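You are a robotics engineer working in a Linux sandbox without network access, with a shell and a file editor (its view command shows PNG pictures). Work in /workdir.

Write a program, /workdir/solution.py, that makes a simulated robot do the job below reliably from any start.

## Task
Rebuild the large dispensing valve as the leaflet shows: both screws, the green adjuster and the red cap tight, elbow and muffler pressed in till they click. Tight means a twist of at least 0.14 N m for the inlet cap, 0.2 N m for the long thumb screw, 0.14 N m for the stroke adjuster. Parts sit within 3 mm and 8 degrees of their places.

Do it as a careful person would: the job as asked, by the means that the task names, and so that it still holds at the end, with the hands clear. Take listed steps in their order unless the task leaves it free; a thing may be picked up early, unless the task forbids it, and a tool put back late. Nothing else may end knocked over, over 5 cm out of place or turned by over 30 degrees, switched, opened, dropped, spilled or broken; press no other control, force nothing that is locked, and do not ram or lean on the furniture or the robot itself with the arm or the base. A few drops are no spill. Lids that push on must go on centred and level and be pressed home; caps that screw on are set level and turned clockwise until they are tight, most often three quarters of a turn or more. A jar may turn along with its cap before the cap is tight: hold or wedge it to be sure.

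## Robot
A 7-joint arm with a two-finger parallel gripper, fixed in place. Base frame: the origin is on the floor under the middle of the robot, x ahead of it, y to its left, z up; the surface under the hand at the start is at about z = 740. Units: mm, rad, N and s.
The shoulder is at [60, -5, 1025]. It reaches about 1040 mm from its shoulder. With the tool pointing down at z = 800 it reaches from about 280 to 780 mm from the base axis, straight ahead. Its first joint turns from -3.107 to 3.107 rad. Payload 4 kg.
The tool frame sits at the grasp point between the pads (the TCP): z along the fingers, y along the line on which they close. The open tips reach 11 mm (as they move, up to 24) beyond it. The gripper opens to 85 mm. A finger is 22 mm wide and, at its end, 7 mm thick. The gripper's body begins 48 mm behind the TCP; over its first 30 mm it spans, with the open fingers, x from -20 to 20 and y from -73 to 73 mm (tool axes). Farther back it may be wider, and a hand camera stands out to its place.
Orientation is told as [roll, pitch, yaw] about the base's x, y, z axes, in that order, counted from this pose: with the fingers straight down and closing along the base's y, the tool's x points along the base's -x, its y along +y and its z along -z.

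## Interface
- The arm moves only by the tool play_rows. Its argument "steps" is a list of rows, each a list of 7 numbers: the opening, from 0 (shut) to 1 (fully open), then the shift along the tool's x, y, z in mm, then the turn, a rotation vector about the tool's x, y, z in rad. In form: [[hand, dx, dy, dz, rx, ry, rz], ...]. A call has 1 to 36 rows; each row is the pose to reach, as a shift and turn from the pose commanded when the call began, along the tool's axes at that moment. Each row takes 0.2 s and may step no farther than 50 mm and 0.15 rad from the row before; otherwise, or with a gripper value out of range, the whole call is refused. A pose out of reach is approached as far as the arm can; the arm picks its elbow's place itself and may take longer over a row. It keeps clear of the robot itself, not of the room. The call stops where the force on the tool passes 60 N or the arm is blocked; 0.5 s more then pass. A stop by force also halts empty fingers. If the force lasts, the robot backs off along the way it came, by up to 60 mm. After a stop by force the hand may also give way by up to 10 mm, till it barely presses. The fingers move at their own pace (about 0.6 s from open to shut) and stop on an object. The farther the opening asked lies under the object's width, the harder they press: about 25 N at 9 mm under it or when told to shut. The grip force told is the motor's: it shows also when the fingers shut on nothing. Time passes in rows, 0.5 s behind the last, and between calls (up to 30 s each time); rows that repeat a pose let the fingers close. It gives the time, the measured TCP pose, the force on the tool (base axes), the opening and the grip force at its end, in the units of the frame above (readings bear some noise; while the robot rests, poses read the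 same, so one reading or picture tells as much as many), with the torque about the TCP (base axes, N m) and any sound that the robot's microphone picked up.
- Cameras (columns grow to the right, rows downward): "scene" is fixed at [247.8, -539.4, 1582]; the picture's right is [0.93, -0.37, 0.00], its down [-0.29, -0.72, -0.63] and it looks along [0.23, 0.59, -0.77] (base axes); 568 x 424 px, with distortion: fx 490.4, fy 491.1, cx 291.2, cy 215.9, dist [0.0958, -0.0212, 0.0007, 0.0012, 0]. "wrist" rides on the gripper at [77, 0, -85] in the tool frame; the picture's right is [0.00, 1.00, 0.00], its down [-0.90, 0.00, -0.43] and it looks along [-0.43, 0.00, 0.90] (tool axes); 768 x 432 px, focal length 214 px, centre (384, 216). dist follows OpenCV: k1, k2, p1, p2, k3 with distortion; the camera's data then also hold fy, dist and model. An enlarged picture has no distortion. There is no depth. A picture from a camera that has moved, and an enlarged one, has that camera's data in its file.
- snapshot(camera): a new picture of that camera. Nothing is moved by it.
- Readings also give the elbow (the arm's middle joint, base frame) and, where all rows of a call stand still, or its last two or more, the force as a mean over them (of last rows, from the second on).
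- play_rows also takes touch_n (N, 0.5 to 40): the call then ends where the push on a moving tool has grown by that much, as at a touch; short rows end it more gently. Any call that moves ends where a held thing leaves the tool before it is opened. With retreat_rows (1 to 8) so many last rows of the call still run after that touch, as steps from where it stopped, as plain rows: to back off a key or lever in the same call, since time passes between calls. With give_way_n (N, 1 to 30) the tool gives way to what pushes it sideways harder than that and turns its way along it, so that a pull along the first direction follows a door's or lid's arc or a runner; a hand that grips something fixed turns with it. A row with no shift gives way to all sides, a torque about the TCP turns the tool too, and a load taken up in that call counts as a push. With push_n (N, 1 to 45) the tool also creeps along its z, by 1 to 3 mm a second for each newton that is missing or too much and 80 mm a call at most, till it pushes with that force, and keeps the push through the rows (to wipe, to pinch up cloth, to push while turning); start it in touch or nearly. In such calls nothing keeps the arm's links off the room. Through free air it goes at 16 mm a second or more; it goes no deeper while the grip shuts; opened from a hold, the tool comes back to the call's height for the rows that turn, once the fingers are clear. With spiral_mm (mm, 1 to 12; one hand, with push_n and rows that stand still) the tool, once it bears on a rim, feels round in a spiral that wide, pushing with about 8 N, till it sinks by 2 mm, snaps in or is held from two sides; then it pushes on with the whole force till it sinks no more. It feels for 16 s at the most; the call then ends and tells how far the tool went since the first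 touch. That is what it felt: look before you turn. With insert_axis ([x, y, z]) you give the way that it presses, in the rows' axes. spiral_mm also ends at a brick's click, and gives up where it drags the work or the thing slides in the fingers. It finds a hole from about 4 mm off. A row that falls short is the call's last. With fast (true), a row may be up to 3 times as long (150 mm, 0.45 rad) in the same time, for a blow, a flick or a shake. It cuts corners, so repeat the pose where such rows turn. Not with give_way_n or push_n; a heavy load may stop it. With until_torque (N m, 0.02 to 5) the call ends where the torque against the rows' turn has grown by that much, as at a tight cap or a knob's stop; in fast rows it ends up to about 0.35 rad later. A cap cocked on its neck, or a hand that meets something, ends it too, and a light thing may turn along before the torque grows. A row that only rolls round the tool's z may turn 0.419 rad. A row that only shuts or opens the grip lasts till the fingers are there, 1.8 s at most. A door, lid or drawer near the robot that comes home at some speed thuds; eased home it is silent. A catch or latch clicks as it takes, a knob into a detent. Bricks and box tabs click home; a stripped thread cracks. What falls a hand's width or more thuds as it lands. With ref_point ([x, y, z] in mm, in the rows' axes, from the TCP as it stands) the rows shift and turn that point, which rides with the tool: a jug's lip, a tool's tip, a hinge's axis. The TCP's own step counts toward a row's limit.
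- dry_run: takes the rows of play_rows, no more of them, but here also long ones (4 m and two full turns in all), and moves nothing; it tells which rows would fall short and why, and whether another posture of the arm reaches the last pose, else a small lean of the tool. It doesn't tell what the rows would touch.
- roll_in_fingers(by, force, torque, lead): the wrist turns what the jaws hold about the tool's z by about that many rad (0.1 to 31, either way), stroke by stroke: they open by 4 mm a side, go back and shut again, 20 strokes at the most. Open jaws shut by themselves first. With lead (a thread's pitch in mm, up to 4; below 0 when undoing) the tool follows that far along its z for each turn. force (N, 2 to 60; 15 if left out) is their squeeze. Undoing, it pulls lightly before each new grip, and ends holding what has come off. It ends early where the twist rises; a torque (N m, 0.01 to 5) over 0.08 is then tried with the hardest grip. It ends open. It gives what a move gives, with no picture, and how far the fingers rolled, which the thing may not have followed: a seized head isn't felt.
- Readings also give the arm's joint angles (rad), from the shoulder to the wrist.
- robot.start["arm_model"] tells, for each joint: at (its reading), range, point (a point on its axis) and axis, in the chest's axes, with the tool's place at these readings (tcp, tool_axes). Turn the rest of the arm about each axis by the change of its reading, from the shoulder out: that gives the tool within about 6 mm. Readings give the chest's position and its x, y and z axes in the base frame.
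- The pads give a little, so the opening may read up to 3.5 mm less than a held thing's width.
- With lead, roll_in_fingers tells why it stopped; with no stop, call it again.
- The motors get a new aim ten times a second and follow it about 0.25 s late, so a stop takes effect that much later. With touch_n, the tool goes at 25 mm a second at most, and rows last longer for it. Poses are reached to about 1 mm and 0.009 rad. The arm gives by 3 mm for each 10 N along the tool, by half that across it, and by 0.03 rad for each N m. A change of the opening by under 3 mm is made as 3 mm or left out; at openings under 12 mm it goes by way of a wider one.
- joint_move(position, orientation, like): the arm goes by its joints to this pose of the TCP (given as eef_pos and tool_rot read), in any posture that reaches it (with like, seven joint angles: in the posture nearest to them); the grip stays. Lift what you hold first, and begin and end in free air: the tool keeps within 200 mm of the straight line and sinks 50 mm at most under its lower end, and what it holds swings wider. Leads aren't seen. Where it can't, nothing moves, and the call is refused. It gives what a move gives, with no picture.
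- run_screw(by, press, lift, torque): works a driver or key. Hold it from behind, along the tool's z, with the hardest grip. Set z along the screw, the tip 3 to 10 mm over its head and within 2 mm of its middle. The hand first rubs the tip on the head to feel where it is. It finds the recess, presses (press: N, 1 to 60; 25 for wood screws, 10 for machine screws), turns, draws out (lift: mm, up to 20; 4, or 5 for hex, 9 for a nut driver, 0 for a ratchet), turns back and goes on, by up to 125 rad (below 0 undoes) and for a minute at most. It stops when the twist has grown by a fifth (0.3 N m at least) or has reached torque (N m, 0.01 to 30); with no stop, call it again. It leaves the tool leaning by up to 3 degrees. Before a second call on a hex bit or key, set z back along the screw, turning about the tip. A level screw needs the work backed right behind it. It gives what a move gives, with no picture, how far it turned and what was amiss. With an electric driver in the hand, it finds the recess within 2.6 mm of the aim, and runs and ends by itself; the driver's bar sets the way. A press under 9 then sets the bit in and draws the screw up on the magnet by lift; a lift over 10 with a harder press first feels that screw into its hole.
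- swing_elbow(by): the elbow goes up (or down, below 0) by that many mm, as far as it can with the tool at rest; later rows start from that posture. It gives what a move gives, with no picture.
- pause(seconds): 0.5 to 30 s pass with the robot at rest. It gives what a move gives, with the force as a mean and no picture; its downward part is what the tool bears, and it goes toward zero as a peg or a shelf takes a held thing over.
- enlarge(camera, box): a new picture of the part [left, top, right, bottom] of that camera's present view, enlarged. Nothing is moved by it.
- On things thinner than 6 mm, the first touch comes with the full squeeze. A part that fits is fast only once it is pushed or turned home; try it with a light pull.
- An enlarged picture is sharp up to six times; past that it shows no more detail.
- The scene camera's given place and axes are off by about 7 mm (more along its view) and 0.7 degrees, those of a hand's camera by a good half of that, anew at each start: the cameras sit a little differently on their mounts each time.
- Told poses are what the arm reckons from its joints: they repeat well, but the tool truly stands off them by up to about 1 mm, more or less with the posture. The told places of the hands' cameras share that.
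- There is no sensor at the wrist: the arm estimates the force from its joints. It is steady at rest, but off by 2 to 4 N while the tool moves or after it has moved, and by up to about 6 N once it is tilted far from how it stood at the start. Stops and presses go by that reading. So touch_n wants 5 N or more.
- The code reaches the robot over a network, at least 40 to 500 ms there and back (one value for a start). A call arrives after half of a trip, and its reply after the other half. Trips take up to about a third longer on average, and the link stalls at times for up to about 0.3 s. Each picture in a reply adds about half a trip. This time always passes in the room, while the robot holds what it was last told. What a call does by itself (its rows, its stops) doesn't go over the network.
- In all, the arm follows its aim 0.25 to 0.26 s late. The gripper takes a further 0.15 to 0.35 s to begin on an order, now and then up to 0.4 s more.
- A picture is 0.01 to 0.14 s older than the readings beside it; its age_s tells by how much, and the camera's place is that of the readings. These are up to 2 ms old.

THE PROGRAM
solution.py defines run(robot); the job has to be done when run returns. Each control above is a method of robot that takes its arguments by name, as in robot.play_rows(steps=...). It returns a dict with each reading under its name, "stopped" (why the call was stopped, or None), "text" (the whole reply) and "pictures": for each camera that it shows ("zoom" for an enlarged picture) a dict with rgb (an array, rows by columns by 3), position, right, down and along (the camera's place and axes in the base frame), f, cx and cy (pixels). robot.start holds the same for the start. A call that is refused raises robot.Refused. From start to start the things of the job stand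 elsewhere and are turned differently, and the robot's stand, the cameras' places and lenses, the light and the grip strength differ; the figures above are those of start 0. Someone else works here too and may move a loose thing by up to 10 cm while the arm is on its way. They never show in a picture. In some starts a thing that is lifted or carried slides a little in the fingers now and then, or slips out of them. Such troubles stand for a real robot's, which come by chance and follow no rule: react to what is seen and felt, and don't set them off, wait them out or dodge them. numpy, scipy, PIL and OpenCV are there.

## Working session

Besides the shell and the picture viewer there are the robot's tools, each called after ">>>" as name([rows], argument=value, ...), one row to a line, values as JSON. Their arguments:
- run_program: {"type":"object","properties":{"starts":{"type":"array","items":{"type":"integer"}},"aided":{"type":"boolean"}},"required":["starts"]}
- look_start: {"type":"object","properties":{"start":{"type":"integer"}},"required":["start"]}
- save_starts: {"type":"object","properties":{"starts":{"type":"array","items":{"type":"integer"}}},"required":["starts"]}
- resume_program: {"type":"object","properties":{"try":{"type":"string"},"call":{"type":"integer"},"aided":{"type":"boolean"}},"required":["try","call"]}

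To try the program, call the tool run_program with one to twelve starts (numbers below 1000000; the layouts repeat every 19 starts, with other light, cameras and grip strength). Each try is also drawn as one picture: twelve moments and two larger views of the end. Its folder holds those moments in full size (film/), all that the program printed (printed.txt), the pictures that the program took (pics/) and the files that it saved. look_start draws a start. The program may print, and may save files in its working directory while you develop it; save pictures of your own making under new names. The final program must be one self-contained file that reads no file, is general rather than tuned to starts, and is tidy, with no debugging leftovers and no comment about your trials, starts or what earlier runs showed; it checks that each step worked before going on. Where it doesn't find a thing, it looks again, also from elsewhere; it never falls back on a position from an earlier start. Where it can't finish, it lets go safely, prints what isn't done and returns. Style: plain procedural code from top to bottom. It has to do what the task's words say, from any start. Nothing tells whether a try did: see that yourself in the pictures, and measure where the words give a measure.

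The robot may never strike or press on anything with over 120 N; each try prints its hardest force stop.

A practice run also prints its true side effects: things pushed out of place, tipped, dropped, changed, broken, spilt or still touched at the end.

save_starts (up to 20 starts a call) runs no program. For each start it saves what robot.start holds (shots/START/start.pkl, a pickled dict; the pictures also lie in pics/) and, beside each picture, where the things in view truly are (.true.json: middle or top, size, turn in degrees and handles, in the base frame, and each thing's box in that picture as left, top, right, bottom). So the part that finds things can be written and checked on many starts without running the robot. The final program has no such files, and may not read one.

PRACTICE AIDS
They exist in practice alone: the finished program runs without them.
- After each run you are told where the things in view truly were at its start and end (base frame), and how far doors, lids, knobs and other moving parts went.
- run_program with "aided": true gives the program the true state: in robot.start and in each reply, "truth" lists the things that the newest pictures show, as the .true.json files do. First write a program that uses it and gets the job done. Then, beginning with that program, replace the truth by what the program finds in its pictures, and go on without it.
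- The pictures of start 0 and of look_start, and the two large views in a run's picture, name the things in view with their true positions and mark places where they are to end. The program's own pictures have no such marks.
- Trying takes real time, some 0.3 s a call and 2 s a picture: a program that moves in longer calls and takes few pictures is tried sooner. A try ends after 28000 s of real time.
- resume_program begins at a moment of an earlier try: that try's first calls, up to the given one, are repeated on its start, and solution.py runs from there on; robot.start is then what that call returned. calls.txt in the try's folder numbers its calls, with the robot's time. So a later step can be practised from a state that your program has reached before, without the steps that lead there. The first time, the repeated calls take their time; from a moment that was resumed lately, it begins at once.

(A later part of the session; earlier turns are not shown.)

```bash
cd /workdir; cat src/g_find.py
```

```text
# ---------------------------------------------------------------- finding things

# Colours as ranges of log(red / green), log(blue / green) and log(green), each less that of the table's wood.
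COLOURS = {
    "wood": (-0.06, 0.07, -0.09, 0.09, -0.9, 0.3), "red": (0.17, 3, -0.1, 0.6, -3, 3),
    "orange": (0.11, 0.6, -2, -0.08, -3, 3), "yellow": (-0.2, 0.08, -3, -0.15, -0.1, 3),
    "brass": (-0.22, 0.16, -0.9, -0.07, -3, 3), "tan": (-0.14, 0.04, -0.25, 0.04, 0.06, 3),
    "green": (-3, -0.19, -1, 0.08, -3, 3), "blue": (-3, -0.17, 0.3, 3, -3, 3),
    "white": (-0.25, 0, 0.04, 0.36, -0.2, 3), "dark": (-0.3, 0.05, 0.02, 0.4, -5, -0.25),
    "slate": (-0.3, 0.07, -0.06, 0.4, -5, -0.15), "metal": (-0.26, 0.02, 0.0, 0.36, -5, 3),
    "cream": (-0.25, -0.08, -0.25, 0.1, 0.05, 3), "bleached wood": (-0.3, 0.07, -0.09, 0.085, -0.9, 0.7),
}
STAND_LEAN = 0.45
IN_GLARE = {"brass": "white", "slate": "white", "yellow": "cream"}


def tints(view):
    logs = np.log(cv2.GaussianBlur(view.rgb.astype(np.float32), (0, 0), 0.8) + 6)
    return np.dstack([logs[..., 0] - logs[..., 1], logs[..., 2] - logs[..., 1], logs[..., 1]])


def learn_wood(views):
    """The tint of the table: the commonest warm one in the pictures."""
    values = np.vstack([tints(view)[::6, ::6, :2].reshape(-1, 2) for view in views])
    values = values[values[:, 0] - values[:, 1] > 0.12]
    state.wood = np.median(values, axis=0)


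def colour_map(view, colour):
    """How well each pixel fits a colour, in per cent."""
    if not view.maps:
        values = tints(view) - np.r_[state.wood, 0].astype(np.float32)
        small = values[::4, ::4]
        wooden = (np.hypot(small[..., 0], small[..., 1]) < 0.08).astype(np.float32) + 1e-6
        light = cv2.blur(small[..., 2] * wooden, (45, 45)) + 0.02 * np.average(small[..., 2], weights=wooden)
        values[..., 2] -= cv2.resize(light / (cv2.blur(wooden, (45, 45)) + 0.02), values.shape[1::-1])
        view.maps = {"tints": np.int16(1000 * values)}
    if colour not in view.maps:
        low, high = np.float32(1000 * np.reshape(COLOURS[colour], (3, 2)).T)
        inside = np.minimum(view.maps["tints"] - low, high - view.maps["tints"]) / np.float32([0.6, 0.8, 1.4])
        view.maps[colour] = np.uint8(np.clip(50 + np.minimum.reduce(cv2.split(inside)), 0, 100))
        if colour in IN_GLARE:
            view.maps[colour] = np.maximum(view.maps[colour], np.uint8(0.4 * colour_map(view, IN_GLARE[colour])))
        if colour == "wood":
            view.maps[colour] = np.maximum(view.maps[colour], colour_map(view, "bleached wood") * (view.rgb[..., 0] > 245))
    return view.maps[colour]


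def mean_fit(view, colour, points):
    """The mean fit of a colour over points (last axis but one), leaving out those that the picture misses."""
    pixels = project(view, points)
    shown = in_frame(view, pixels, 0)
    return (sample(colour_map(view, colour), pixels) / 100 * shown).sum(axis=-1) / np.maximum(
        shown.sum(axis=-1), 0.7 * shown.shape[-1])


def colour_score(view, points, colours):
    """How well coloured points agree with the picture; a rare colour counts for more than its share."""
    kinds, counts = np.unique(colours, return_counts=True)
    fits = [mean_fit(view, colour, points[..., colours == colour, :]) for colour in kinds]
    return np.exp(np.average(np.log(np.array(fits) + 0.05), axis=0, weights=np.sqrt(counts)))


def explained(view, things, margin):
    """The pixels that the fingers and known things cover."""
    placed = view.covers + [(thing.model, thing.pose) for thing in things]
    return np.any([silhouette(view, model.solids, pose, margin) for model, pose in placed], axis=0)


def likeness(view, model, pose, covers):
    """How well a placed model agrees with a picture in its edges and in its colours."""
    _, pixels, normals = seen_edges(view, model, pose, covers)
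    skin = apply(pose, model.skin)
    shown = in_sight(model, model.skin, unapply(pose, view.pose[:3, 3])) & uncovered(view, skin, covers)
    if len(pixels) < 8 or shown.sum() < 8:
        return 0.0, 0.0
    blur = 1.0 if pixels_per_mm(view, pose[:3, 3]) < 3.5 else 2.0
    return (max(0.0, float(edge_scores(view, pixels, normals, np.zeros((1, 2)), blur)[0])),
            float(colour_score(view, skin[shown], model.colours[shown])))


def covers_round(view, thing):
    """The fingers and the other things that may hide a thing from the camera."""
    near = spatial.cKDTree(hull_of(thing)[::10, :2])
    return view.covers + [(other.model, other.pose) for name, other in state.things.items() if other is not thing
                          and name != state.held and near.query(hull_of(other)[::10, :2])[0].min() < 70]


def wood_round(view, thing, taken):
    """The share of wood just outside a thing's outline."""
    inner, outer = (silhouette(view, thing.model.solids, thing.pose, margin) for margin in (2.5, 5.5))
    return float(np.r_[colour_map(view, "wood")[outer & ~inner & ~taken] / 100, 0.5].mean())


def new_thing(kind, pose):
    return SimpleNamespace(kind=kind, model=MODELS[kind], pose=pose)


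def hull_of(thing):
    return apply(thing.pose, thing.model.hull)


def middle_of(thing):
    return apply(thing.pose, thing.model.hull.mean(axis=0))


def is_round(thing):
    """Whether a thing, as it stands, looks the same from all sides."""
    return abs(thing.pose[2, 2]) > 0.9 and all(solid.radii is not None and not solid.pose[:3, 3].any()
                                                for solid in thing.model.solids)


def edges_near(view):
    """For each of twelve directions in a picture, how clear an edge that runs so lies within 3 mm of each pixel."""
    if "edges" not in view.maps:
        size = 2 * round(3 * view.f / (view.pose[2, 3] - TABLE)) + 1
        disc = cv2.getStructuringElement(cv2.MORPH_ELLIPSE, (size, size))
        view.maps["edges"] = np.array([np.int8(cv2.dilate(edge_field(view, 1.0).turns @ np.float32([cos, sin]), disc))
                                       for cos, sin, _ in -100 * circle(1, 0, PI / 6)[0]])
    return view.maps["edges"]


def stencil(thing):
    """Points on a resting thing's edges, round it, and on its skin (the one deepest in its main colour first)."""
    eye, mix = unapply(thing.pose, 900 * UP), np.random.default_rng(0).permutation
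    shown = in_sight(thing.model, thing.model.skin, eye)
    skin, colours = apply(thing.pose, thing.model.skin[shown]), thing.model.colours[shown]
    edges, along = outline(thing.model, eye)
    edges, along = apply(thing.pose, edges), along @ thing.pose[:3, :3].T
    level = mix(np.flatnonzero(np.abs(along[:, 2]) < 0.7))[:40]
    names, counts = np.unique(colours, return_counts=True)
    main = colours == names[counts.argmax()]
    depth = spatial.cKDTree(np.vstack([edges, skin[~main]])[:, :2]).query(skin[:, :2])[0]
    chosen = np.concatenate([[(depth * main).argmax()]] + [mix(np.flatnonzero(colours == name))[:16] for name in names])
    grid = grid_shifts(np.linalg.norm(edges[:, :2], axis=1).max() + 9, 2)
    fence = mix(grid[np.abs(spatial.cKDTree(hull_of(thing)[:, :2]).query(grid)[0] - 7) < 1])[:20]
    return SimpleNamespace(points=skin[chosen], colours=colours[chosen], edges=edges[level], along=along[level],
                           fence=np.c_[fence, np.full(len(fence), 10)], width=np.ptp(edges[:, :2], axis=0).min())


def edge_fit(view, places, edges, along):
    """The mean fit of a picture's edges to those of a stencil, at each of its places."""
    middle = places.mean(axis=0)
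    steps = project(view, middle + edges + along) - project(view, middle + edges)
    maps = edges_near(view)
    directions = np.round(np.arctan2(steps[:, 1], steps[:, 0]) / PI * len(maps)).astype(int) % len(maps)
    x, y, z = (np.float32(places[:, 0] - view.pose[:3, 3]) @ axis.astype(np.float32)[:, None] + np.float32(edges @ axis)
               for axis in view.pose[:3, :3].T)
    columns, rows = ((value / z * np.float32(view.f) + np.float32(centre + 0.5)).astype(np.int32)
                     for value, centre in zip((x, y), view.centre))
    shown = (columns > 0) & (columns < maps.shape[2]) & (rows > 0) & (rows < maps.shape[1])
    fits = maps.take((directions * maps.shape[1] + rows) * maps.shape[2] + columns, mode="clip")
    return (fits * shown).sum(axis=1) / np.maximum(shown.sum(axis=1), 0.75 * len(edges)) / 100


def rough_guesses(views, masks, kind, rest):
    """The likeliest poses of a resting thing in some pictures, by its colours and its edges."""
    marks, all_round, found = stencil(new_thing(kind, rest)), is_round(new_thing(kind, rest)), []
    for view, taken in zip(views, masks):
        scale = view.f / (view.pose[2, 3] - TABLE)
        wood = cv2.blur(colour_map(view, "wood"), (15, 15)) > 85
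        to_wood = cv2.distanceTransform(np.uint8(~wood), cv2.DIST_L2, 3) / scale - 10
        likely = ((colour_map(view, marks.colours[0]) > 25) | all_round) & ~taken & (to_wood < marks.width)
        stride = round(scale * np.clip(marks.width / 7, 2.5, 4))
        pixels = np.argwhere(likely[::stride, ::stride])[:, ::-1] * stride
        anchors = on_plane(view, pixels, TABLE + marks.points[0, 2])
        for yaw in [0] if all_round else np.arange(40) * PI / 20:
            turn = spin(yaw * UP)
            places = (anchors - turn @ marks.points[0])[:, None]
            if len(places):
                scores = np.maximum(edge_fit(view, places, marks.edges @ turn.T, marks.along @ turn.T), 0) ** 2
                best = np.argsort(-scores)[:300 if all_round else 60]
                scores = scores[best] * np.sqrt(colour_score(view, places[best] + marks.points @ turn.T, marks.colours)
                                                * mean_fit(view, "wood", places[best] + marks.fence @ turn.T))
                found += [(scores[k], view, taken, new_thing(kind, pose_of(places[best[k], 0], turn) @ rest))
                          for k in np.argsort(-scores)[:10]]
    return found


def fit_resting(view, thing, reach, sway, covers):
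    """A resting thing's pose, fitted to a picture from a place and turn that are off by up to reach and sway."""
    turns = [0] if is_round(thing) else np.linspace(-sway, sway, 5)
    pose = search(view, thing.model, [turned_about(thing.pose, middle_of(thing), turn) for turn in turns], reach, covers)[0]
    return refine([view], thing.model, pose, (3, 3, 1e-3, 1e-5, 1e-5, 0.1 if len(turns) > 1 else 1e-5),
                  reaches=(4, 3, 2, 2), covers=covers)[0]


def is_doubted(thing):
    """Whether a close look or the fingers have found nothing of its kind where a thing seems to be."""
    return any(kind == thing.kind and np.linalg.norm(place - middle_of(thing)) < 10 for kind, place in state.doubted)


def credit(view, thing):
    """What a sighting is worth: less if little of the thing is in view, if it is upside down or if it is doubted."""
    points = hull_of(thing)[::5]
    shown = np.mean(in_frame(view, project(view, points)) & uncovered(view, points, view.covers))
    return min(1.0, shown / 0.7) * (0.8 if thing.pose[2, 2] < -0.9 else 1.0) * (0.5 if is_doubted(thing) else 1.0)


def sightings(views, masks, kind, rests, count=8):
    """Fitted guesses at where a thing is, each with a score from 0 to 1."""
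    chosen = []
    for score, view, taken, thing in sorted((guess for rest in rests for guess in rough_guesses(views, masks, kind, rest)),
                                            key=lambda guess: -guess[0]):
        if len(chosen) < count and score > 0.1 and not any(
                seen is view and np.linalg.norm(middle_of(other) - middle_of(thing)) < 15
                and apart(other.pose, thing.pose)[1] < 0.5 for seen, _, other in chosen):
            chosen.append((view, taken, thing))
    for view, taken, thing in chosen:
        thing.pose = fit_resting(view, thing, 7, 0.16, view.covers)
        thing.score = (math.prod(likeness(view, thing.model, thing.pose, view.covers))
                       * wood_round(view, thing, taken) * credit(view, thing))
    return sorted((thing for _, _, thing in chosen), key=lambda thing: -thing.score)


def is_free(thing, others):
    """Whether a thing, and the patch of table under it, keep out of the others."""
    points = hull_of(thing)[::9]
    points = np.array([points, points * [1, 1, 0] + (TABLE + 3) * UP])
    gaps = [np.min([gap_to(solid, unapply(other.pose, points)) for solid in other.model.solids], axis=(0, 1))
            for other in others]
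    return all(np.mean(gap < 3) < 0.25 for gap in gaps)


def identify(views, wanted, least):
    """Gives each wanted name (with its kind's ways to rest) the best sighting that no better one lays claim to."""
    masks = [explained(view, state.things.values(), 1) for view in views]
    found = [(name, thing) for name, rests in wanted.items() if name not in state.things
             for thing in sightings(views, masks, kind_of(name), rests)]
    for name, thing in sorted(found, key=lambda pair: -pair[1].score):
        if name not in state.things and thing.score > least and is_free(thing, state.things.values()):
            state.things[name] = thing


def kind_of(name):
    return "screw" if name.endswith("screw") else name


def screws_in_rack():
    """The screws that stand in the tall rack's holes; they also show where just the rack is."""
    rack, found = state.things["tall rack"], []
    view = look_from(apply(rack.pose, CORNERS * [80, 15, 60] + 60 * UP), PI, 0.45, 270, 15)
    for mouth in rack.model.holes:
        in_hole = pose_of((mouth.at[0], 0, 4))
        thing = new_thing("screw", rack.pose @ in_hole)
        thing.pose = fit_resting(view, thing, 16, 0, view.covers)
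        rack_pose = thing.pose @ np.linalg.inv(in_hole)
        thing.score = math.prod(likeness(view, thing.model, thing.pose, view.covers + [(rack.model, rack_pose)]))
        note("screw in rack", thing.score, thing.pose[:3, 3] - rack.pose[:3, 3])
        if thing.score > 0.15:
            found.append(thing)
            rack.pose = rack_pose
    shot(view, "rack", *[(thing.model, thing.pose) for thing in found], (rack.model, rack.pose))
    return found


def map_room(views):
    """Maps the table's top and the clutter on it: points through which neither wood nor a known thing shows.

    What is tall there is a leaflet's stand, which leans back.
    """
    ticks = np.arange(200, 1050, 5.0), np.arange(-650, 650, 5.0), TABLE + np.r_[0:41:8, 60:281:20]
    grid = np.stack(np.meshgrid(*map(np.float32, ticks), indexing="ij"), -1)
    blocked, strange = np.ones(grid.shape[:3], bool), np.zeros(grid.shape[:3], bool)
    steepest = np.zeros(grid.shape[:3], np.float32)
    for view in views:
        wood = cv2.medianBlur(np.uint8(colour_map(view, "wood") > 50), 3)
        unknown, open_view = np.uint8(~explained(view, state.things.values(), 5)), ~explained(view, [], 5)
        depths = [cv2.distanceTransform(mask, cv2.DIST_L2, 3) for mask in (wood, unknown)]
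        for level in range(grid.shape[2]):
            cells = np.nonzero(blocked[..., level]) + (level,)
            pixels = project(view, grid[cells])
            size = 4 * view.f / np.maximum(unapply(view.pose, grid[cells])[:, 2], 1)
            clear, foreign = (lookup(depth, pixels) > size for depth in depths)
            steep = unit(view.pose[:3, 3] - grid[cells])[:, 2] * lookup(open_view, pixels)
            strange[cells] = np.where(steep > steepest[cells], foreign, strange[cells])
            steepest[cells] = np.maximum(steep, steepest[cells])
            blocked[cells] = ~clear
    patches = ndimage.label(ndimage.binary_opening(~blocked[..., 0], iterations=3))[0]
    table_top = np.zeros(blocked.shape[:2], np.uint8)
    cells = np.argwhere(patches == np.bincount(patches[patches > 0]).argmax())
    cv2.fillConvexPoly(table_top, cv2.convexHull(cells[:, ::-1].astype(np.int32)), 1)
    solid = blocked & strange & ndimage.binary_erosion(table_top, iterations=5)[..., None]
    tall = ndimage.binary_opening(np.logical_and.accumulate(solid[..., 5:], axis=2)[..., 1:], np.ones((4, 4, 1)))
    for level, z in enumerate(ticks[2][6:]):
        tall[..., level] &= ndimage.shift(solid[..., 5], (round(STAND_LEAN * (z - TABLE) / 5), 0), order=0)
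    state.clutter = np.vstack([cells[mask & ~ndimage.binary_erosion(mask)] for cells, mask in
                               ((grid[:, :, 1:6], solid[..., 1:6]), (grid[::2, ::2, 6:], tall[::2, ::2]))])
    state.table_top = grid[::3, ::3, 0, :2][ndimage.binary_erosion(table_top, iterations=12)[::3, ::3]]


def take_stock(shift):
    """Surveys the table and finds on it the valve, the racks, all parts that are still loose and the clutter."""
    tiles, wides = survey(shift)
    if "valve" not in state.things:
        learn_wood(tiles)
        identify(tiles, {"valve": RESTS["valve"]}, 0.1)
        map_room(tiles + wides)
        if "valve" not in state.things or not calibrate(state.things["valve"], wides):
            state.things = {}
            return
        for view in tiles + wides:
            view.pose = view.tool @ state.camera
    for k, (a, b) in enumerate(zip(tiles, wides) if shift == 0 else ()): dump(a, "t%02d" % k), dump(b, "w%02d" % k)
    loose = [name for name in SOCKETS if name not in state.done]
    state.things = {name: thing for name, thing in state.things.items() if name not in loose}
    for names in (["tall rack", "low rack", "cover", "cylinder", "plate"], [name for name in loose if name in MODELS]):
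        identify(tiles, {name: RESTS[name][:2 if name == "elbow" else 1] for name in names}, 0.15)
    if "tall rack" in state.things:
        state.things.update(zip([name for name in loose if kind_of(name) == "screw"], screws_in_rack()))
    identify(tiles, {name: RESTS[kind_of(name)] for name in loose}, 0.3)
    map_room(tiles + wides)
    note("stock", {name: round(thing.score, 2) for name, thing in state.things.items() if thing.score < 0.3}, "missing", [name for name in loose if name not in state.things])


def refit(view, thing):
    """Fits a resting thing to a close picture, near where it is thought to be; tells whether it is there."""
    covers, poses, fits = covers_round(view, thing), [thing.pose], []
    if thing.kind not in WAYS_UP and is_round(thing):
        poses.append(thing.pose @ RESTS[thing.kind][-1])
    for pose in poses:
        pose = fit_resting(view, new_thing(thing.kind, pose), 12, 0.12, covers)
        edges, colours = likeness(view, thing.model, pose, covers)
        fits.append((edges * math.sqrt(colours) * (0.9 if pose[2, 2] < -0.9 else 1.0), pose))
    score, pose = max(fits, key=lambda fit: fit[0])
    shot(view, "refit " + thing.kind, (thing.model, pose))
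    note("refit", thing.kind, np.array([fit[0] for fit in fits]), "moved", pose[:3, 3] - thing.pose[:3, 3])
    true_note(view, thing, pose)
    if score > 0.17:
        thing.pose = pose
    else:
        state.doubted.append((thing.kind, middle_of(thing)))
    return score > 0.17


def look_for(name):
    """Finds a part again: where it last rested, then round there or where it fell, and then all over the table."""
    if name in state.things:
        thing = state.things[name]
        place, state.fell_at = middle_of(thing) if state.fell_at is None else state.fell_at, None
        if not is_doubted(thing) and refit(look_from(hull_of(thing), bearing(place) + PI, 0.3, 220, 25), thing):
            return True
        del state.things[name]
        area = np.r_[place[:2], TABLE] + CORNERS * [130, 130, 0]
        for yaw, slant in ((PI, 0.2), (PI / 2, 0.35), (3 * PI / 2, 0.35)):
            view = look_from(area, bearing(place) + yaw, slant, 330, 0)
            identify([view], {name: RESTS[kind_of(name)]}, 0.25)
            shot(view, "look for " + name, *[(t.model, t.pose) for k, t in state.things.items() if k == name])
            if name in state.things:
                note("found again", name, state.things[name].pose, state.things[name].score)
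                return True
    for shift in (1, -1):
        take_stock(shift)
        if name in state.things:
            return True
    return False
```

```bash
cd /workdir; cat src/h_plan.py src/i_handle.py
```

```text
# ---------------------------------------------------------------- planning grasps

X, Y = np.eye(3)[:2]


def hold_at(width, height, x=0.0, across=None, squeeze=10.0, aside=0.0):
    """Where the pads take a part, along which axis they close (None: any way across z), and how far off their middle."""
    return SimpleNamespace(width=width, point=np.array([x, 0, height]), across=across, squeeze=squeeze, aside=aside)


# A part goes into its socket by its first hold; the others serve to get it out of a tight spot.
HOLDS = {
    "strainer": [hold_at(14.3, 25), hold_at(14.2, 12)], "cap": [hold_at(28, 19)], "seat": [hold_at(21, 16)],
    "lantern ring": [hold_at(21, 13.5)], "packing": [hold_at(21, 10)], "buffer ring": [hold_at(28, 11, squeeze=3)],
    "spring": [hold_at(19.7, 20)], "cup": [hold_at(25.2, 9)],
    "plate": [hold_at(44, 9, x, Y) for x in (0, -28, 28)] + [hold_at(84, 7, across=X)],
    "cylinder": [hold_at(44, 30, x, Y) for x in (0, -26, 26)] + [hold_at(44, 42, across=Y), hold_at(84, 38, across=X)],
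    "cover": [hold_at(44, 12, x, Y) for x in (-18, 15, 30)] + [hold_at(44, 8, -55, Y)],
    "piston": [hold_at(14, 84.5), hold_at(29.2, 62.5), hold_at(5.9, 42)],
    "screw": [hold_at(24.8, 112.5), hold_at(5.9, 78)], "adjuster": [hold_at(28.2, 45), hold_at(14.1, 22)],
    "elbow": [hold_at(25.4, 30, 6.2, X), hold_at(13, 13, across=X), hold_at(37, 18.5, across=UP), hold_at(6, 2)],
    "muffler": [hold_at(17.1, 35), hold_at(17.7, 15), *(hold_at(47, 23.5, across=UP, aside=by) for by in (0, 6, -6))],
}
SEATED_TURNS = {"plate": (0, PI), "cylinder": (0, PI), "cover": (0,), "elbow": (0,)}
LONG_PARTS = ("piston", "screw", "adjuster", "elbow", "muffler")
SWINGING = ("plate", "cylinder", "cover", "piston", "adjuster", "elbow", "muffler")
TILTS = (0, 0.2, -0.2, 0.35, -0.35, 0.5, -0.5, 0.65, -0.65, 0.8, -0.8, 0.92, -0.92)
PAD_DEPTH = 6.0


def home_of(name):
    """A thing's pose once the valve is finished."""
    return home_of(SOCKETS[name].host) @ SOCKETS[name].pose if name in SOCKETS else state.things[name].pose


def foreseen(name):
    """The obstacles that there will be when a part's turn comes."""
    before = list(SOCKETS)[:list(SOCKETS).index(name)]
    return np.vstack([obstacles(name, *before)]
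                     + [apply(home_of(other), MODELS[kind_of(other)].hull[::2]) for other in before])


def around(points, place):
    return points[np.linalg.norm(points[:, :2] - place[:2], axis=1) < 400]


def failures(tool):
    """How often the hand has failed at about this pose."""
    return sum(distance < 20 and angle < 0.4 for distance, angle in (apart(tool, other) for other in state.failed))


def tips_height(tool, width):
    return lowest(fingers(width).solids, tool)


def grasp_at(thing, hold, yaw, tilt):
    """The tool's pose that takes a thing at a hold, nearer to the pads' lowest corner where the table is in the way."""
    tool = tool_pose((0, 0, 0), yaw, tilt)
    tool[:3, 3] = apply(thing.pose, hold.point) + apply(tool, [hold.aside, 0, PAD_DEPTH - tip_reach(hold.width)])
    from_corner = tool[:3, :3] @ [np.clip(30 * tilt, -8, 8), 0, -PAD_DEPTH]
    return pose_of(from_corner / from_corner[2] * max(0.0, TABLE + 2 - tips_height(tool, hold.width))) @ tool


def closing_yaws(thing, hold):
    """The yaws at which the fingers can close on a hold."""
    if hold.across is None and abs(thing.pose[2, 2]) > 0.9:
        return PI / 2 + np.arange(20) * PI / 10
    across = np.cross(thing.pose[:3, 2], UP) if hold.across is None else thing.pose[:3, :3] @ hold.across
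    return heading(across) + np.array([-PI / 2, PI / 2]) if abs(across[2]) < 0.3 else []


def open_width(hold, tool, points):
    """The widest handy opening for a grasp, and the room that it leaves."""
    for spare in (24, 16, 10, 7):
        width = min(hold.width + spare, FULLY_OPEN)
        room = min(hand_room(raised(tool, rise), width, points) for rise in (0, 25, 55))
        if room > min(5, spare / 4):
            break
    return width, room


def grasps(thing, holds, points):
    """The ways to take a thing, each with a cost for leaning and for lack of room, the cheapest first."""
    points, own, found = around(points, thing.pose[:3, 3]), hull_of(thing), []
    for rank, hold in enumerate(holds):
        yaws = closing_yaws(thing, hold)
        for yaw in yaws:
            for tilt in TILTS:
                tool = grasp_at(thing, hold, yaw, tilt)
                if (reachable(tool) and reachable(raised(tool, 55)) and hand_room(tool, hold.width + 2, own) > 0
                        and room_round(fingers(hold.width - 4).solids, tool, own) < -0.9):
                    opening, room = open_width(hold, tool, points)
                    if room > 1:
                        cost = abs(tilt) + 3 / room + 2 / (opening - hold.width) + 0.08 * abs(roll_of(tool) - PI) + 0.2 * rank
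                        found.append(SimpleNamespace(hold=hold, tool=tool, opening=opening, cost=cost + failures(tool),
                                                     grip=np.linalg.inv(tool) @ thing.pose))
                        if len(yaws) > 2 and thing.pose[2, 2] > 0:
                            break
    return sorted(found, key=lambda grasp: grasp.cost)


def release_pose(hold, grip, goal, mouth):
    """The tool's pose that brings a held thing to its goal, or as near as the fingers may come to the mouth."""
    tool = goal @ np.linalg.inv(grip)
    return raised(tool, max(0.0, mouth + 2.5 - tips_height(tool, hold.width)))


def plan_insertion(kind, options, place, points, turns):
    """The cheapest pair of a grasp and a pose of the hand that puts a thing into a socket, or None."""
    host, plans = home_of(place.host), []
    goal, points = host @ place.pose, around(points, host[:3, 3])
    for grasp in options:
        tool = goal @ np.linalg.inv(grasp.grip)
        if abs(tilt_of(tool)) > (1.0 if kind in LONG_PARTS else 0.05) or abs(tool[2, 1]) > 0.1:
            continue
        for turn in turns or PI / 2 + np.arange(8) * PI / 4 - yaw_of(tool):
            spot = turned_about(goal, goal[:3, 3], turn)
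            low = release_pose(grasp.hold, grasp.grip, spot, host[2, 3] + place.mouth)
            high = raised(spot, place.rise) @ np.linalg.inv(grasp.grip)
            if reachable(low) and reachable(high):
                cost = grasp.cost + 1.2 * abs(tilt_of(low)) + 0.2 * abs(wrap(yaw_of(low) - PI / 2)) + failures(low)
                plans.append(SimpleNamespace(grasp=grasp, cost=cost, low=low, high=high, place=place,
                                             spot=np.linalg.inv(host) @ spot))
    for plan in sorted(plans, key=lambda plan: plan.cost):
        if min(hand_room(tool, plan.grasp.hold.width + 8, points) for tool in (plan.low, plan.high)) > 1.5:
            return plan
    return None


def plan_next(thing, place, points):
    """A plan that takes a thing into its socket or, failing that, stands a lying elbow in a rack."""
    options = grasps(thing, HOLDS[thing.kind][:1], points)
    plan = plan_insertion(thing.kind, options, place, points, SEATED_TURNS.get(thing.kind))
    if plan is None and thing.kind == "elbow" and thing.pose[2, 2] < 0.9:
        stands = [socket("tall rack", x, 31, 44) for x in (-62, 0, 62)] + [socket("low rack", 0, 6, 19)]
        plans = [plan_insertion("elbow", options, stand, points, None) for stand in stands if stand.host in state.things]
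        plans = [plan for plan in plans if plan and reachable(tool_pose(plan.high[:3, 3] + 60 * UP, PI))]
        plan = min(plans, key=lambda plan: plan.cost, default=None)
    return plan


def free_spots(points, near):
    """Some roomy places on the table that are easy to reach, the best first."""
    grid = state.table_top
    radius = np.linalg.norm(grid - SHOULDER[:2], axis=1)
    room = np.minimum(spatial.cKDTree(points[:, :2]).query(grid)[0], 110)
    worth = room - 0.15 * np.abs(radius - 480) - 0.03 * np.linalg.norm(grid - near[:2], axis=1)
    spots = []
    for index in np.argsort(-worth):
        if all(np.linalg.norm(grid[index] - spot) > 60 for spot in spots) and len(spots) < 6:
            spots.append(grid[index])
    return spots


def set_downs(thing, grasp, spot):
    """The ways to rest a thing on a spot from a grasp, each with a cost that favours standing it up."""
    rests = [rest for rest in RESTS[thing.kind] if rest[2, 2] > max(thing.pose[2, 2] - 0.3, -0.1)]
    if grasp.hold.across is None:
        rests = [rest @ pose_of(axes=spin(UP * (side * PI / 2 - heading(grasp.grip[1, :3]))))
                 for rest in rests for side in (-1, 1)]
    for rest in rests:
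        across = (rest @ np.linalg.inv(grasp.grip))[:3, 1]
        for roll in np.arange(1, 8) * PI / 4:
            goal = pose_of(np.r_[spot, TABLE], spin((bearing(spot) + roll + PI / 2 - heading(across)) * UP)) @ rest
            low = goal @ np.linalg.inv(grasp.grip)
            if abs(across[2]) < 0.3 and abs(tilt_of(low)) < 0.95 and reachable(low):
                yield SimpleNamespace(grasp=grasp, low=low, goal=goal, place=None,
                                      cost=grasp.cost - 3 * rest[2, 2] + abs(tilt_of(low)) + 0.1 * abs(roll - PI))


def can_go_on(thing, place, points):
    """Whether a resting thing can go into its socket or, if it is short and lies on its side, be stood up."""
    if thing.kind in LONG_PARTS or thing.pose[2, 2] > 0.9:
        return plan_next(thing, place, points) is not None
    return any(plan.goal[2, 2] > 0.9 for grasp in grasps(thing, HOLDS[thing.kind], points)
               for plan in set_downs(thing, grasp, thing.pose[:2, 3]))


def plan_rest(name, points):
    """A plan that sets a part down elsewhere on the table, or another way up, so that it can go on from there."""
    thing, later = state.things[name], foreseen(name)
    options = grasps(thing, HOLDS[thing.kind], points)
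    for spot in free_spots(np.vstack([points, later]), thing.pose[:3, 3]):
        tried = []
        for plan in sorted((plan for grasp in options for plan in set_downs(thing, grasp, spot)), key=lambda plan: plan.cost):
            if (not any(apart(plan.goal, goal)[1] < 0.2 for goal in tried)
                    and hand_room(plan.low, plan.grasp.hold.width + 8, points) > 5):
                tried.append(plan.goal)
                if (room_round(thing.model.solids, plan.goal, points) > 10
                        and can_go_on(new_thing(thing.kind, plan.goal), SOCKETS[name], later)):
                    return plan
    return None


def plan_for(name, points):
    return plan_next(state.things[name], SOCKETS[name], points) or plan_rest(name, points)


def plan_close(name):
    """A plan for a tight spot, which counts on the clutter being mapped a little wider than it is."""
    away = unit((state.clutter - middle_of(state.things[name])) * [1, 1, 0])
    return plan_for(name, np.vstack([state.clutter + 6 * away, obstacles(name)[len(state.clutter):]]))


# ---------------------------------------------------------------- picking up and setting down

def still_held():
    """Whether the fingers still hold their load."""
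    if state.held and not -4.5 < state.reply["gripper_width"] - state.hold.width < 3:
        note("LOST", state.held, state.reply["gripper_width"], state.reply["stopped"], state.reply.get("heard"))
        state.held, state.fell_at = None, tool_now()[:3, 3]
        set_opening(state.reply["gripper_width"] + 10)
    return state.held is not None


def descend(tool, snug):
    """Lowers the open fingers round a thing; where they fit snugly they feel for it to both sides."""
    for offset in (0, 0.9, -0.9, 1.8, -1.8) if snug else (0,):
        goal = tool @ pose_of(offset * Y)
        if offset:
            glide(raised(state.aim, 5))
            glide(raised(goal, state.aim[2, 3] - goal[2, 3]))
        if glide(goal, 2.5 if snug else 5, touch_n=8 if snug else 12) or tool_now()[2, 3] < goal[2, 3] + 2:
            return True
        note("STOPPED on the way down", state.reply["stopped"], tool_now()[:3, 3] - goal[:3, 3], force_now())
    return False


def way_out(thing):
    """The level shift that takes a held thing from under any clutter before it is lifted."""
    others = around(obstacles(state.held), thing.pose[:3, 3])

    def room_above(shift):
        return min(room_round(thing.model.solids, pose_of(shift + rise * UP) @ thing.pose, state.clutter) for rise in (15, 30))

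    def room_along(shift):
        return min(min(room_round(thing.model.solids, step @ thing.pose, others),
                       hand_room(step @ state.aim, state.hold.width, others))
                   for step in (pose_of(share * shift) for share in (0.3, 0.6, 1)))

    if room_above(0 * UP) > 8:
        return 0 * UP
    return max([0 * UP, *circle(35, 0, 12)[0]], key=lambda shift: room_above(shift) + 4 * min(room_along(shift), 6))


def pick(name, grasp):
    """Looks at a thing from over it, takes it and lifts it; tells whether it is in the hand."""
    thing, hold = state.things[name], grasp.hold
    state.opening = grasp.opening
    depth = hull_of(thing)[:, 2].max() - tips_height(grasp.tool, hold.width)
    hover = within_reach(raised(grasp.tool, depth + 35))
    if not travel(hover) or not refit(look(hull_of(thing), 18), thing) or apart(thing.pose, grasp.tool @ grasp.grip)[1] > 1:
        return False
    yaw = min(closing_yaws(thing, hold), key=lambda yaw: abs(wrap(yaw - yaw_of(grasp.tool))))
    tool = grasp_at(thing, hold, yaw, tilt_of(grasp.tool))
    play(straight(state.aim, raised(tool, depth + 10), 15))
    if not descend(tool, grasp.opening - hold.width < 5):
        glide(hover)
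        return False
    set_opening(hold.width - hold.squeeze)
    note("closed", name, state.reply["gripper_width"] - hold.width, "off", tool_now()[:3, 3] - tool[:3, 3], force_now())
    state.held, state.hold, state.grip = name, hold, np.linalg.inv(tool_now()) @ thing.pose
    state.grip[:3, 3] -= apply(state.grip, hold.point)[1] * Y
    if not still_held():
        state.doubted.append((thing.kind, middle_of(thing)))
        glide(hover)
        return False
    shift = way_out(thing)
    if shift.any():
        note("WAY OUT", name, shift)
        glide(pose_of(shift + 2 * UP) @ state.aim, 5, touch_n=12)
    glide(raised(state.aim, 55 if thing.kind == "screw" else 30), 15)
    note("lifted", force_now())
    return still_held()


def let_go(pose):
    """Opens the fingers and lifts them off a thing that is left at a pose."""
    thing = state.things[state.held]
    thing.pose, state.held = pose, None
    set_opening(state.hold.width + 8)
    glide(raised(state.aim, max(10.0, hull_of(thing)[:, 2].max() + 15 - tips_height(state.aim, 0))), 15)


def fit_in_hand(view, model, taken, point, swings):
    """A held thing's pose in a picture, after a shift and one of some swings about the point that the pads hold.

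    One picture shows a shift across its rays only; a large one is taken for a slide down the pads.
    """
    closing = view.tool[:3, 1]
    across = unit(np.cross(closing, point - view.pose[:3, 3]))
    frame = pose_of(point, np.c_[np.cross(closing, across), closing, across])
    poses = [moved_by(taken, np.array([0, 0, 0, 0, swing, 0]), frame) for swing in swings]
    pose = search(view, model, poses, 7, view.covers, np.array([across, 0.12 * closing]))[0]
    shift = (apply(pose, unapply(taken, point)) - point) @ across
    if abs(shift) > 1.5 and shift * across[2] < 0 and abs(across[2]) > 0.4:
        frame = pose_of(point, np.c_[np.cross(closing, UP), closing, UP])
        pose = pose_of(shift * (UP / across[2] - across)) @ pose
    spread = (0.03, 0.3, 3, 0.004, 0.05 if len(swings) > 1 else 0.001, 0.004)
    return refine([view], model, pose, spread, frame, (5, 4, 3, 2), view.covers)[0]


def measure_grip(view):
    """Fits the held thing to a picture, as it was taken or, where that fits clearly better, swung in the fingers."""
    thing, taken = state.things[state.held], view.tool @ state.grip
    point = apply(taken, state.hold.point)
    poses = [fit_in_hand(view, thing.model, taken, point, swings) for swings in ([0.0], np.linspace(-0.3, 0.3, 13))]
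    fits = [likeness(view, thing.model, pose, view.covers)[0] for pose in poses]
    swung = thing.kind in SWINGING and fits[1] > 1.35 * fits[0]
    change = lambda pose: np.r_[apply(pose, state.hold.point) - point, Rotation.from_matrix(view.tool[:3, :3].T @ pose[:3, :3] @ taken[:3, :3].T @ view.tool[:3, :3]).as_rotvec()[1]]
    note("grip", thing.kind, np.array(fits), change(poses[0]), change(poses[1]), "SLID" * bool(swung))
    true_note(view, thing, poses[int(swung)])
    state.grip = np.linalg.inv(view.tool) @ poses[int(swung)]


def feel_for_hole(goal):
    """Feels for the hole whose rim stops the held thing: in a spiral, or by pecks where its foot may have swung."""
    if state.hold.point[2] < 32:
        rows = [[state.opening / FULLY_OPEN, 0, 0, 0, 0, 0, 0]] * 3
        order("play_rows", steps=rows, push_n=10, spiral_mm=4, insert_axis=(-state.aim[2, :3]).tolist())
        note("SPIRAL", state.reply["stopped"], state.reply["text"].split("chest axes")[1][50:])
        return
    stop = raised(goal, state.aim[2, 3] - goal[2, 3])
    beyond = max(-8.0, goal[2, 3] - stop[2, 3])
    for forward, sideways in ((3, 0), (-3, 0), (0, 2), (0, -2), (6.5, 0), (-6.5, 0), (10, 0), (-10, 0)):
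        aside = pose_of(forward * np.cross(stop[:3, 1], UP) + sideways * stop[:3, 1]) @ stop
        glide(raised(state.aim, stop[2, 3] + 5 - state.aim[2, 3]))
        glide(raised(aside, 5), 3, touch_n=10)
        glide(raised(aside, beyond), 1.5, touch_n=7)
        note("PECK", forward, sideways, tool_now()[:3, 3] - stop[:3, 3], force_now())
        if not still_held():
            return
        if tool_now()[2, 3] < stop[2, 3] + beyond / 2:
            glide(raised(stop, beyond), 1.5, touch_n=15)
            glide(goal, 2.5, touch_n=10)
            return


def lower(goal, slack=0.0):
    """Lowers the held thing into a hole till the hand is at a pose, or within the slack; tells whether it got there."""
    glide(goal, 2.5, touch_n=10)
    note("lowered", state.held, "short", tool_now()[2, 3] - goal[2, 3] - slack, "off", tool_now()[:2, 3] - goal[:2, 3], force_now(), state.reply.get("heard"))
    if still_held() and tool_now()[2, 3] > goal[2, 3] + slack + 2:
        feel_for_hole(goal)
        note("FELT short", tool_now()[2, 3] - goal[2, 3] - slack, "off", tool_now()[:2, 3] - goal[:2, 3], force_now())
    return still_held() and tool_now()[2, 3] < goal[2, 3] + slack + 3.5


def set_down(goal):
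    """Sets the held thing down at a pose on the table or in a rack; tells whether it stayed in the hand till there."""
    racked = state.things[state.held].kind in LONG_PARTS and goal[2, 2] > 0.9
    travel(raised(goal @ np.linalg.inv(state.grip), 55 if racked else 20))
    if still_held():
        low = release_pose(state.hold, state.grip, raised(goal, -0.5), TABLE - 1)
        if racked:
            lower(low)
        else:
            glide(low, 2.5, touch_n=6)
        note("set down", tool_now()[:3, 3] - low[:3, 3], force_now())
    if not still_held():
        return False
    let_go(goal)
    return True


def insert(plan):
    """Carries the held thing over its socket, aims by a picture of both and lowers it; tells whether it went in."""
    thing, place = state.things[state.held], plan.place
    host = state.things[place.host]

    def over(host_pose):
        return raised(host_pose @ plan.spot, place.rise) @ np.linalg.inv(state.grip)

    for _ in range(2):
        arrived = travel(over(host.pose))
        if not still_held() or not arrived:
            return False
        mouth = apply(host.pose, [place.pose[0, 3], 0, place.mouth])
        view = look(np.vstack([apply(tool_now() @ state.grip, thing.model.hull), mouth + CORNERS * [20, 20, 0]]), 12)
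        measure_grip(view)
        covers = covers_round(view, host) + [(thing.model, view.tool @ state.grip)]
        if host.kind.endswith("rack"):
            host.pose = fit_resting(view, host, 5, 0.01, covers)
        host_pose, match = refine([view], host.model, host.pose, (0.5, 0.5, 0.05, 0.001, 0.001, 0.002), covers=covers)
        shot(view, "insert " + state.held, (thing.model, view.tool @ state.grip), (host.model, host_pose))
        low = release_pose(state.hold, state.grip, host_pose @ plan.spot, host_pose[2, 3] + place.mouth)
        slack = max(0.0, (host_pose @ plan.spot @ np.linalg.inv(state.grip))[2, 3] + place.slack - low[2, 3])
        glide(over(host_pose), 5)
        glide(raised(state.aim, 4 - HOVER), 5)
        note("host", match, host_pose[:3, 3] - host.pose[:3, 3], "aim error", tool_now()[:3, 3] - state.aim[:3, 3])
        if lower(low, slack):
            return True
        if not state.held:
            return False
        glide(raised(state.aim, over(host_pose)[2, 3] - state.aim[2, 3]), 8)
    return False
```

```bash
cd /workdir; cat src/j_job.py src/z_dev.py; cat dl.py; cat ov.py
```

```text
# ---------------------------------------------------------------- the job

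def height_in_place(name):
    """How far above its expected pose a part is seen in the valve; None where it isn't seen from any side."""
    thing, place = state.things[name], SOCKETS[name]
    host, hull = state.things[place.host], hull_of(thing)
    mouth = apply(host.pose, [place.pose[0, 3], 0, place.mouth])
    sunk = hull[:, 2].max() < mouth[2] + 5
    points = np.vstack([hull[hull[:, 2] > min(mouth[2], hull[:, 2].max() - 1)], mouth + CORNERS * [25, 25, 0]])
    heights = []
    for yaw in (PI / 2, PI, 3 * PI / 2):
        view = look_from(points, yaw, 0.3 if sunk else 0.6, 200, 10)
        host_pose = refine([view], host.model, host.pose, (0.5, 0.5, 0.05, 1e-4, 1e-4, 0.002),
                           covers=covers_round(view, host))[0]
        covers, expected = covers_round(view, thing), host_pose @ np.linalg.inv(host.pose) @ thing.pose
        pose = search(view, thing.model, [raised(expected, rise) for rise in np.arange(-2, 13, 2)], 0.7, covers)[0]
        pose = refine([view], thing.model, pose, (0.3, 0.3, 2, 1e-4, 1e-4, 0.02), covers=covers)[0]
        edges, colours = likeness(view, thing.model, pose, covers)
        shot(view, "check " + name, (thing.model, pose), (host.model, host_pose))
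        note("check", name, "e", edges, "c", colours, "off", pose[:3, 3] - expected[:3, 3], wrap(heading(pose[:3, 0]) - heading(expected[:3, 0])))
        if edges * math.sqrt(colours) > 0.2:
            heights.append(pose[2, 3] - expected[2, 3])
            if heights[-1] < SEATED:
                break
    return min(heights, default=None)


def press(name, force):
    """Presses on a part's top with the shut fingertips."""
    thing = state.things[name]
    tool = tool_pose(np.r_[thing.pose[:2, 3], hull_of(thing)[:, 2].max() + tip_reach(0)], PI / 2)
    state.opening = 0.0
    if travel(raised(tool, 30)):
        if glide(raised(tool, 5), 2.5, touch_n=force):
            glide(raised(tool, -14), 1.2, touch_n=force)
        note("press", name, tool_now()[:3, 3] - tool[:3, 3], force_now(), state.reply["stopped"], state.reply.get("heard"))
        glide(raised(tool, 30))


def twist_reached(asked):
    """The torque at which the last roll ended: the one asked for, or the one at which the fingers slipped."""
    reason = state.reply["stopped"] or ""
    told = re.search(r"([0-9.]+) N m", reason)
    return float(told[1]) if told else asked if "torque" in reason else 0.0


def tighten(name):
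    """Takes a standing part from above and turns it in; tells whether it has twice borne more than its torque."""
    thing, place = state.things[name], SOCKETS[name]
    hold, asked = HOLDS[thing.kind][0], 1.5 * place.torque
    tool = grasp_at(thing, hold, 3 * PI / 2, 0.0)
    state.opening = hold.width + 12
    if not travel(raised(tool, 35)) or not glide(tool, 5, touch_n=12):
        return False
    to_go, proofs = 2 * PI * place.slack / place.lead, 0
    for _ in range(7):
        order("roll_in_fingers", by=31, force=40 if proofs or to_go < -PI else 15, torque=asked, lead=place.lead)
        note("roll", name, state.reply["stopped"], state.reply.get("fingers rolled"), state.reply.get("strokes"), state.aim[:3, 3] - tool[:3, 3], state.reply.get("heard"))
        to_go -= state.reply["fingers rolled"]
        proofs += twist_reached(asked) > 1.1 * place.torque
        if proofs == 2:
            break
    glide(raised(state.aim, 35))
    return proofs == 2


def move_aside(name):
    """Moves a loose part to a roomy spot from which it can go on; tells whether it got there."""
    plan = plan_rest(name, obstacles(name))
    if plan: note("ASIDE", name, plan.grasp.hold.width, yaw_of(plan.grasp.tool), tilt_of(plan.grasp.tool), plan.grasp.opening, plan.low[:3, 3])
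    if plan is None:
        return False
    if pick(name, plan.grasp) and set_down(plan.goal):
        return True
    look_for(name)
    return False


def neighbours(name):
    """The loose parts close to a part, the nearest first."""
    near = spatial.cKDTree(hull_of(state.things[name]))
    gaps = {other: near.query(hull_of(thing)[::5])[0].min() for other, thing in state.things.items()
            if other in SOCKETS and other != name and other not in state.done}
    return sorted((other for other in gaps if gaps[other] < 70), key=gaps.get)


def bring(name):
    """Takes a part into its socket, by way of another resting place where the hand needs one.

    Tells whether it was felt to go in; if not, it has slipped from the fingers right over the socket.
    """
    place, lost = SOCKETS[name], name not in state.things
    seated = raised(home_of(name), place.slack)
    for _ in range(12):
        if lost and not look_for(name):
            raise Unfinished(f"the {name} can't be found")
        thing, plan = state.things[name], plan_for(name, obstacles(name)) or plan_close(name)
        if plan is None:
            note("NO PLAN", name)
            lost = not any(move_aside(other) for other in neighbours(name))
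            continue
        note("plan", name, "pick", plan.grasp.hold.width, yaw_of(plan.grasp.tool), tilt_of(plan.grasp.tool), plan.grasp.opening, "put", plan.place and plan.place.host, plan.low[:3, 3], yaw_of(plan.low), tilt_of(plan.low))
        lost, state.clicked = not pick(name, plan.grasp), False
        if lost:
            state.failed.append(plan.grasp.tool)
        elif plan.place is None:
            lost = not set_down(plan.goal)
        elif insert(plan):
            let_go(seated if plan.place is place else state.things[plan.place.host].pose @ plan.spot)
            if plan.place is place:
                return True
        elif state.held:
            state.failed.append(plan.low)
            lost = not set_down(thing.pose)
        elif plan.place is place and np.linalg.norm((state.fell_at - plan.low[:3, 3])[:2]) < 12:
            thing.pose = seated
            return False
        else:
            lost = True
    raise Unfinished(f"the {name} can't be got into its place")


def put_in(name):
    """Brings a part into its socket, anew if it has fallen out; gives the height by which it is seen to stand proud."""
    state.failed = []
    for _ in range(3):
        felt = bring(name)
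        thing = state.things[name]
        # The seat lies too deep to show, but the lantern ring only goes home over a seat that is home.
        height = height_in_place(name) if name != "seat" else 0.0 if felt else None
        if height is not None:
            return height
        state.doubted.append((thing.kind, middle_of(thing)))
        if not look_for(name):
            if not felt and name != "seat":
                break
            print(f"The {name} doesn't show in its place, but it was let down there and lies nowhere else.")
            state.things[name] = thing
            return 0.0
    raise Unfinished(f"the {name} doesn't stay in its place")


def stands_proud(name):
    return (height_in_place(name) or 0.0) > SEATED


def install(name):
    """Puts a part in, makes it fast where it has a thread or a catch, and checks that it sits in its place."""
    place = SOCKETS[name]
    if put_in(name) > SEATED:
        press(name, 12)
        if stands_proud(name):
            raise Unfinished(f"the {name} doesn't sit in its place")
    if FAST and place.lead: state.done.append(name); return
    if place.lead:
        if not (tighten(name) or tighten(name)):
            raise Unfinished(f"the {name} doesn't get tight")
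    elif place.slack:
        for force in (24, 32, 40):
            if not state.clicked:
                press(name, force)
        if not state.clicked:
            raise Unfinished(f"the {name} doesn't click home")
    if place.slack:
        state.things[name].pose = raised(state.things[name].pose, -place.slack)
        if stands_proud(name):
            raise Unfinished(f"the {name} hasn't gone all the way in")
    state.done.append(name)


def begin(robot):
    picture = robot.start["pictures"]["wrist"]
    state.robot, state.reply = robot, robot.start
    state.aim, state.opening = tool_now(), FULLY_OPEN
    state.camera = state.mount = np.linalg.inv(state.aim) @ told_camera(picture)
    state.focal, state.frame = picture["f"], np.array(picture["rgb"].shape[1::-1], float)
    state.things, state.clutter, state.done, state.failed, state.doubted = {}, np.zeros((0, 3)), [], [], []
    state.held = state.hold = state.grip = state.fell_at = None
    state.clicked = False
    unwind()


def withdraw():
    """Puts back whatever is still in the hand, and takes the hand up and away from the work."""
    if state.held:
        set_down(state.things[state.held].pose)
    travel(HOME)


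def run(robot):
    begin(robot) if RESUME is None else resume(robot)
    try:
        for shift in (0, 1, -1):
            if "valve" not in state.things:
                take_stock(shift)
        if "valve" not in state.things:
            raise Unfinished("the valve can't be found")
        hemmed_in = [name for name in SOCKETS if name in state.things and name not in state.done and not plan_for(name, foreseen(name))]
        note("hemmed in", hemmed_in)
        for name in SOCKETS:
            checkpoint()
            if name in state.done: continue
            if name == STOP: break
            hemmed_in = [other for other in hemmed_in if other != name and other in state.things and not move_aside(other)]
            install(name)
    except (Unfinished, robot.Refused) as reason:
        print(f"Stopped: {reason}. Not done: {', '.join(name for name in SOCKETS if name not in state.done)}.")
    withdraw()
    summary()


# ---- dev only
import pickle, os, time, json
NM = {'carbide seat':'seat','lantern ring':'lantern ring','stem packing':'packing','isolator plate':'plate','air cylinder':'cylinder','buffer ring':'buffer ring','closing spring':'spring','spring cup':'cup','cylinder cover':'cover','inlet strainer':'strainer','needle piston':'piston','inlet cap':'cap','long thumb screw':'screw','stroke adjuster':'adjuster','air elbow':'elbow','exhaust muffler':'muffler'}
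def _fmt(a):
    if isinstance(a, np.ndarray):
        if a.shape == (4, 4):
            return '<%s %s>' % (np.round(a[:3, 3], 2).tolist(), np.round(Rotation.from_matrix(a[:3, :3]).as_rotvec(), 4).tolist())
        return str(np.round(a, 3 if np.abs(a).max(initial=0) < 0.2 else 2).tolist())
    if isinstance(a, (float, np.floating)): return '%.2f' % a
    return str(a)
_log = []
def note(*args):
    line = ' '.join(['[%4.0f]' % state.reply['time_s'], *map(_fmt, args)])
    if any(w in line for w in ('REFUSED', 'LOST', 'SLID', 'SPIRAL', 'STOPPED', 'found again', 'travel cut', 'stock', 'FELT', 'NO PLAN')): _log.append(line[:150])
    with open('log.txt', 'a') as f: f.write(line + '\n')
def summary():
    print('\n'.join(_log[:12])); print('done', len(state.done))
def resume(robot):
    state.robot, state.reply = robot, robot.start
    restore(RESUME)
FAST, STOP, RESUME = False, None, None
_shots = [0]
def shot(view, name, *placed):
    im = view.rgb.copy()
    for (model, pose), col in zip(placed, [(255, 0, 255), (0, 255, 0), (0, 255, 255), (255, 128, 0)] * 9):
        px = seen_edges(view, model, pose, getattr(view, 'covers', ()))[1]
        for u, v in px: cv2.circle(im, (int(round(u * 16)), int(round(v * 16))), 14, col, -1, cv2.LINE_AA, 4)
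    _shots[0] += 1
    tag = 'o%03d_%s' % (_shots[0], name.replace(' ', '_'))
    cv2.imwrite(tag + '.jpg', im[..., ::-1])
    pickle.dump(dict(rgb=view.rgb, pose=view.pose, f=view.f, centre=view.centre, tool=tool_now(), width=state.reply['gripper_width'],
                     placed=[p for _, p in placed], truth=state.reply.get('truth'), things={k: (t.kind, t.pose) for k, t in state.things.items()}, held=state.held, grip=state.grip, wood=getattr(state, 'wood', None)), open(tag + '.pkl', 'wb'))
def checkpoint():
    d = {k: v for k, v in vars(state).items() if k not in ('robot', 'reply', 'things')}
    d['things'] = {k: {a: b for a, b in vars(t).items() if a != 'model'} for k, t in state.things.items()}
    pickle.dump(d, open('ck_%05d.pkl' % round(state.reply['time_s']), 'wb'))
    note('checkpoint', len(state.done))
def restore(path):
    d = pickle.load(open(path, 'rb'))
    vars(state).update(d)
    state.things = {k: SimpleNamespace(model=MODELS[t['kind']], **t) for k, t in d['things'].items()}
def peek(name):
    t = state.things[name]
    view = look(apply(t.pose, t.model.hull), 25)
    shot(view, 'peek ' + name, (t.model, t.pose))
def seed_from_truth():
    for name, (kind, pose) in pickle.load(open('/workdir/seeds.pkl', 'rb'))[SEED].items():
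        state.things[name] = SimpleNamespace(kind=kind, model=MODELS[kind], pose=pose)
SEED = 0
def dump(view, tag):
    pickle.dump(dict(rgb=view.rgb, pose=view.pose, f=view.f, centre=view.centre, tool=view.covers[0][1], width=state.reply['gripper_width'], placed=[]), open('o_' + tag + '.pkl', 'wb'))
def true_note(view, thing, pose):
    mid = apply(pose, (thing.model.hull.min(0) + thing.model.hull.max(0)) / 2)
    near = [t for t in view.truth or [] if NM.get(t['name']) == thing.kind and np.linalg.norm(t['centre'] - mid) < 40]
    for t in near: note('   truth', thing.kind, np.array(t['centre']) - mid, 'tilt', t['tilt'], 'yaw', t['yaw'])
import importlib, sys, glob
from dv import *
exec(open('solution.py').read(),globals())
state.reply={'time_s':0,'gripper_width':85}; state.held=None; state.failed=[]; state.doubted=[]; state.fell_at=None; state.done=[]; note=shot=true_note=lambda *a:None
def LV(run,pat):
    f=sorted(glob.glob(f'runs/{run}/o*{pat}*.pkl'))[0]; d=pickle.load(open(f,'rb'))
    tool=d['tool']
    return SimpleNamespace(rgb=d['rgb'],pose=d['pose'],f=d['f'],centre=d['centre'],fields={},maps=None,covers=[(fingers(d['width']),tool)],tool=tool,placed=d['placed'])
def overlay(view,model,pose,im=None,col=(255,0,255),k=1):
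    if im is None: im=cv2.resize(view.rgb,None,fx=k,fy=k,interpolation=cv2.INTER_CUBIC)
    _,px,_=seen_edges(view,model,pose)
    for u,v in (px+.5)*k-.5: cv2.circle(im,(int(round(u*16)),int(round(v*16))),12,col,-1,cv2.LINE_AA,4)
    return im
def LD(run,tag,mount=None):
    d=pickle.load(open(f'runs/{run}/o_{tag}.pkl','rb'))
    tool=d['tool']
    return SimpleNamespace(rgb=d['rgb'],pose=d['pose'],f=d['f'],centre=d['centre'],fields={},maps=None,covers=[(fingers(d['width']),tool)],tool=tool)
def true_things(s):
    d={}
    for n in (s%19,s%19+19):
      for c in ('scene','wrist'):
        for t in json.load(open(f'shots/{n}/pics/000_{c}.true.json'))['things']:
            if t['name'] in NM:
                k=NM[t['name']]
                if k=='screw':
                    if all(np.linalg.norm(np.array(t['centre'])-x['centre'])>10 for x in d.get(k,[])): d.setdefault(k,[]).append(t)
                else: d[k]=[t]
    return d
import sys,glob
from dv import *
run=sys.argv[1]; pats=sys.argv[2:]
fs=sorted({f for p in pats for f in glob.glob(f'runs/{run}/o*{p}*.jpg')})
from PIL import ImageDraw
ims=[]
for f in fs[:20]:
    i=Image.open(f).convert('RGB'); ImageDraw.Draw(i).text((4,4),f.split('/')[-1][:-4],fill=(255,255,0),font_size=26,stroke_width=2,stroke_fill=(0,0,0)); ims.append(i)
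cols=1 if len(ims)==1 else 2 if len(ims)<=4 else 3 if len(ims)<=12 else 4
sheet(ims,'v/o.png',cols,{1:1.3,2:0.85,3:0.6,4:0.45}[cols])
```

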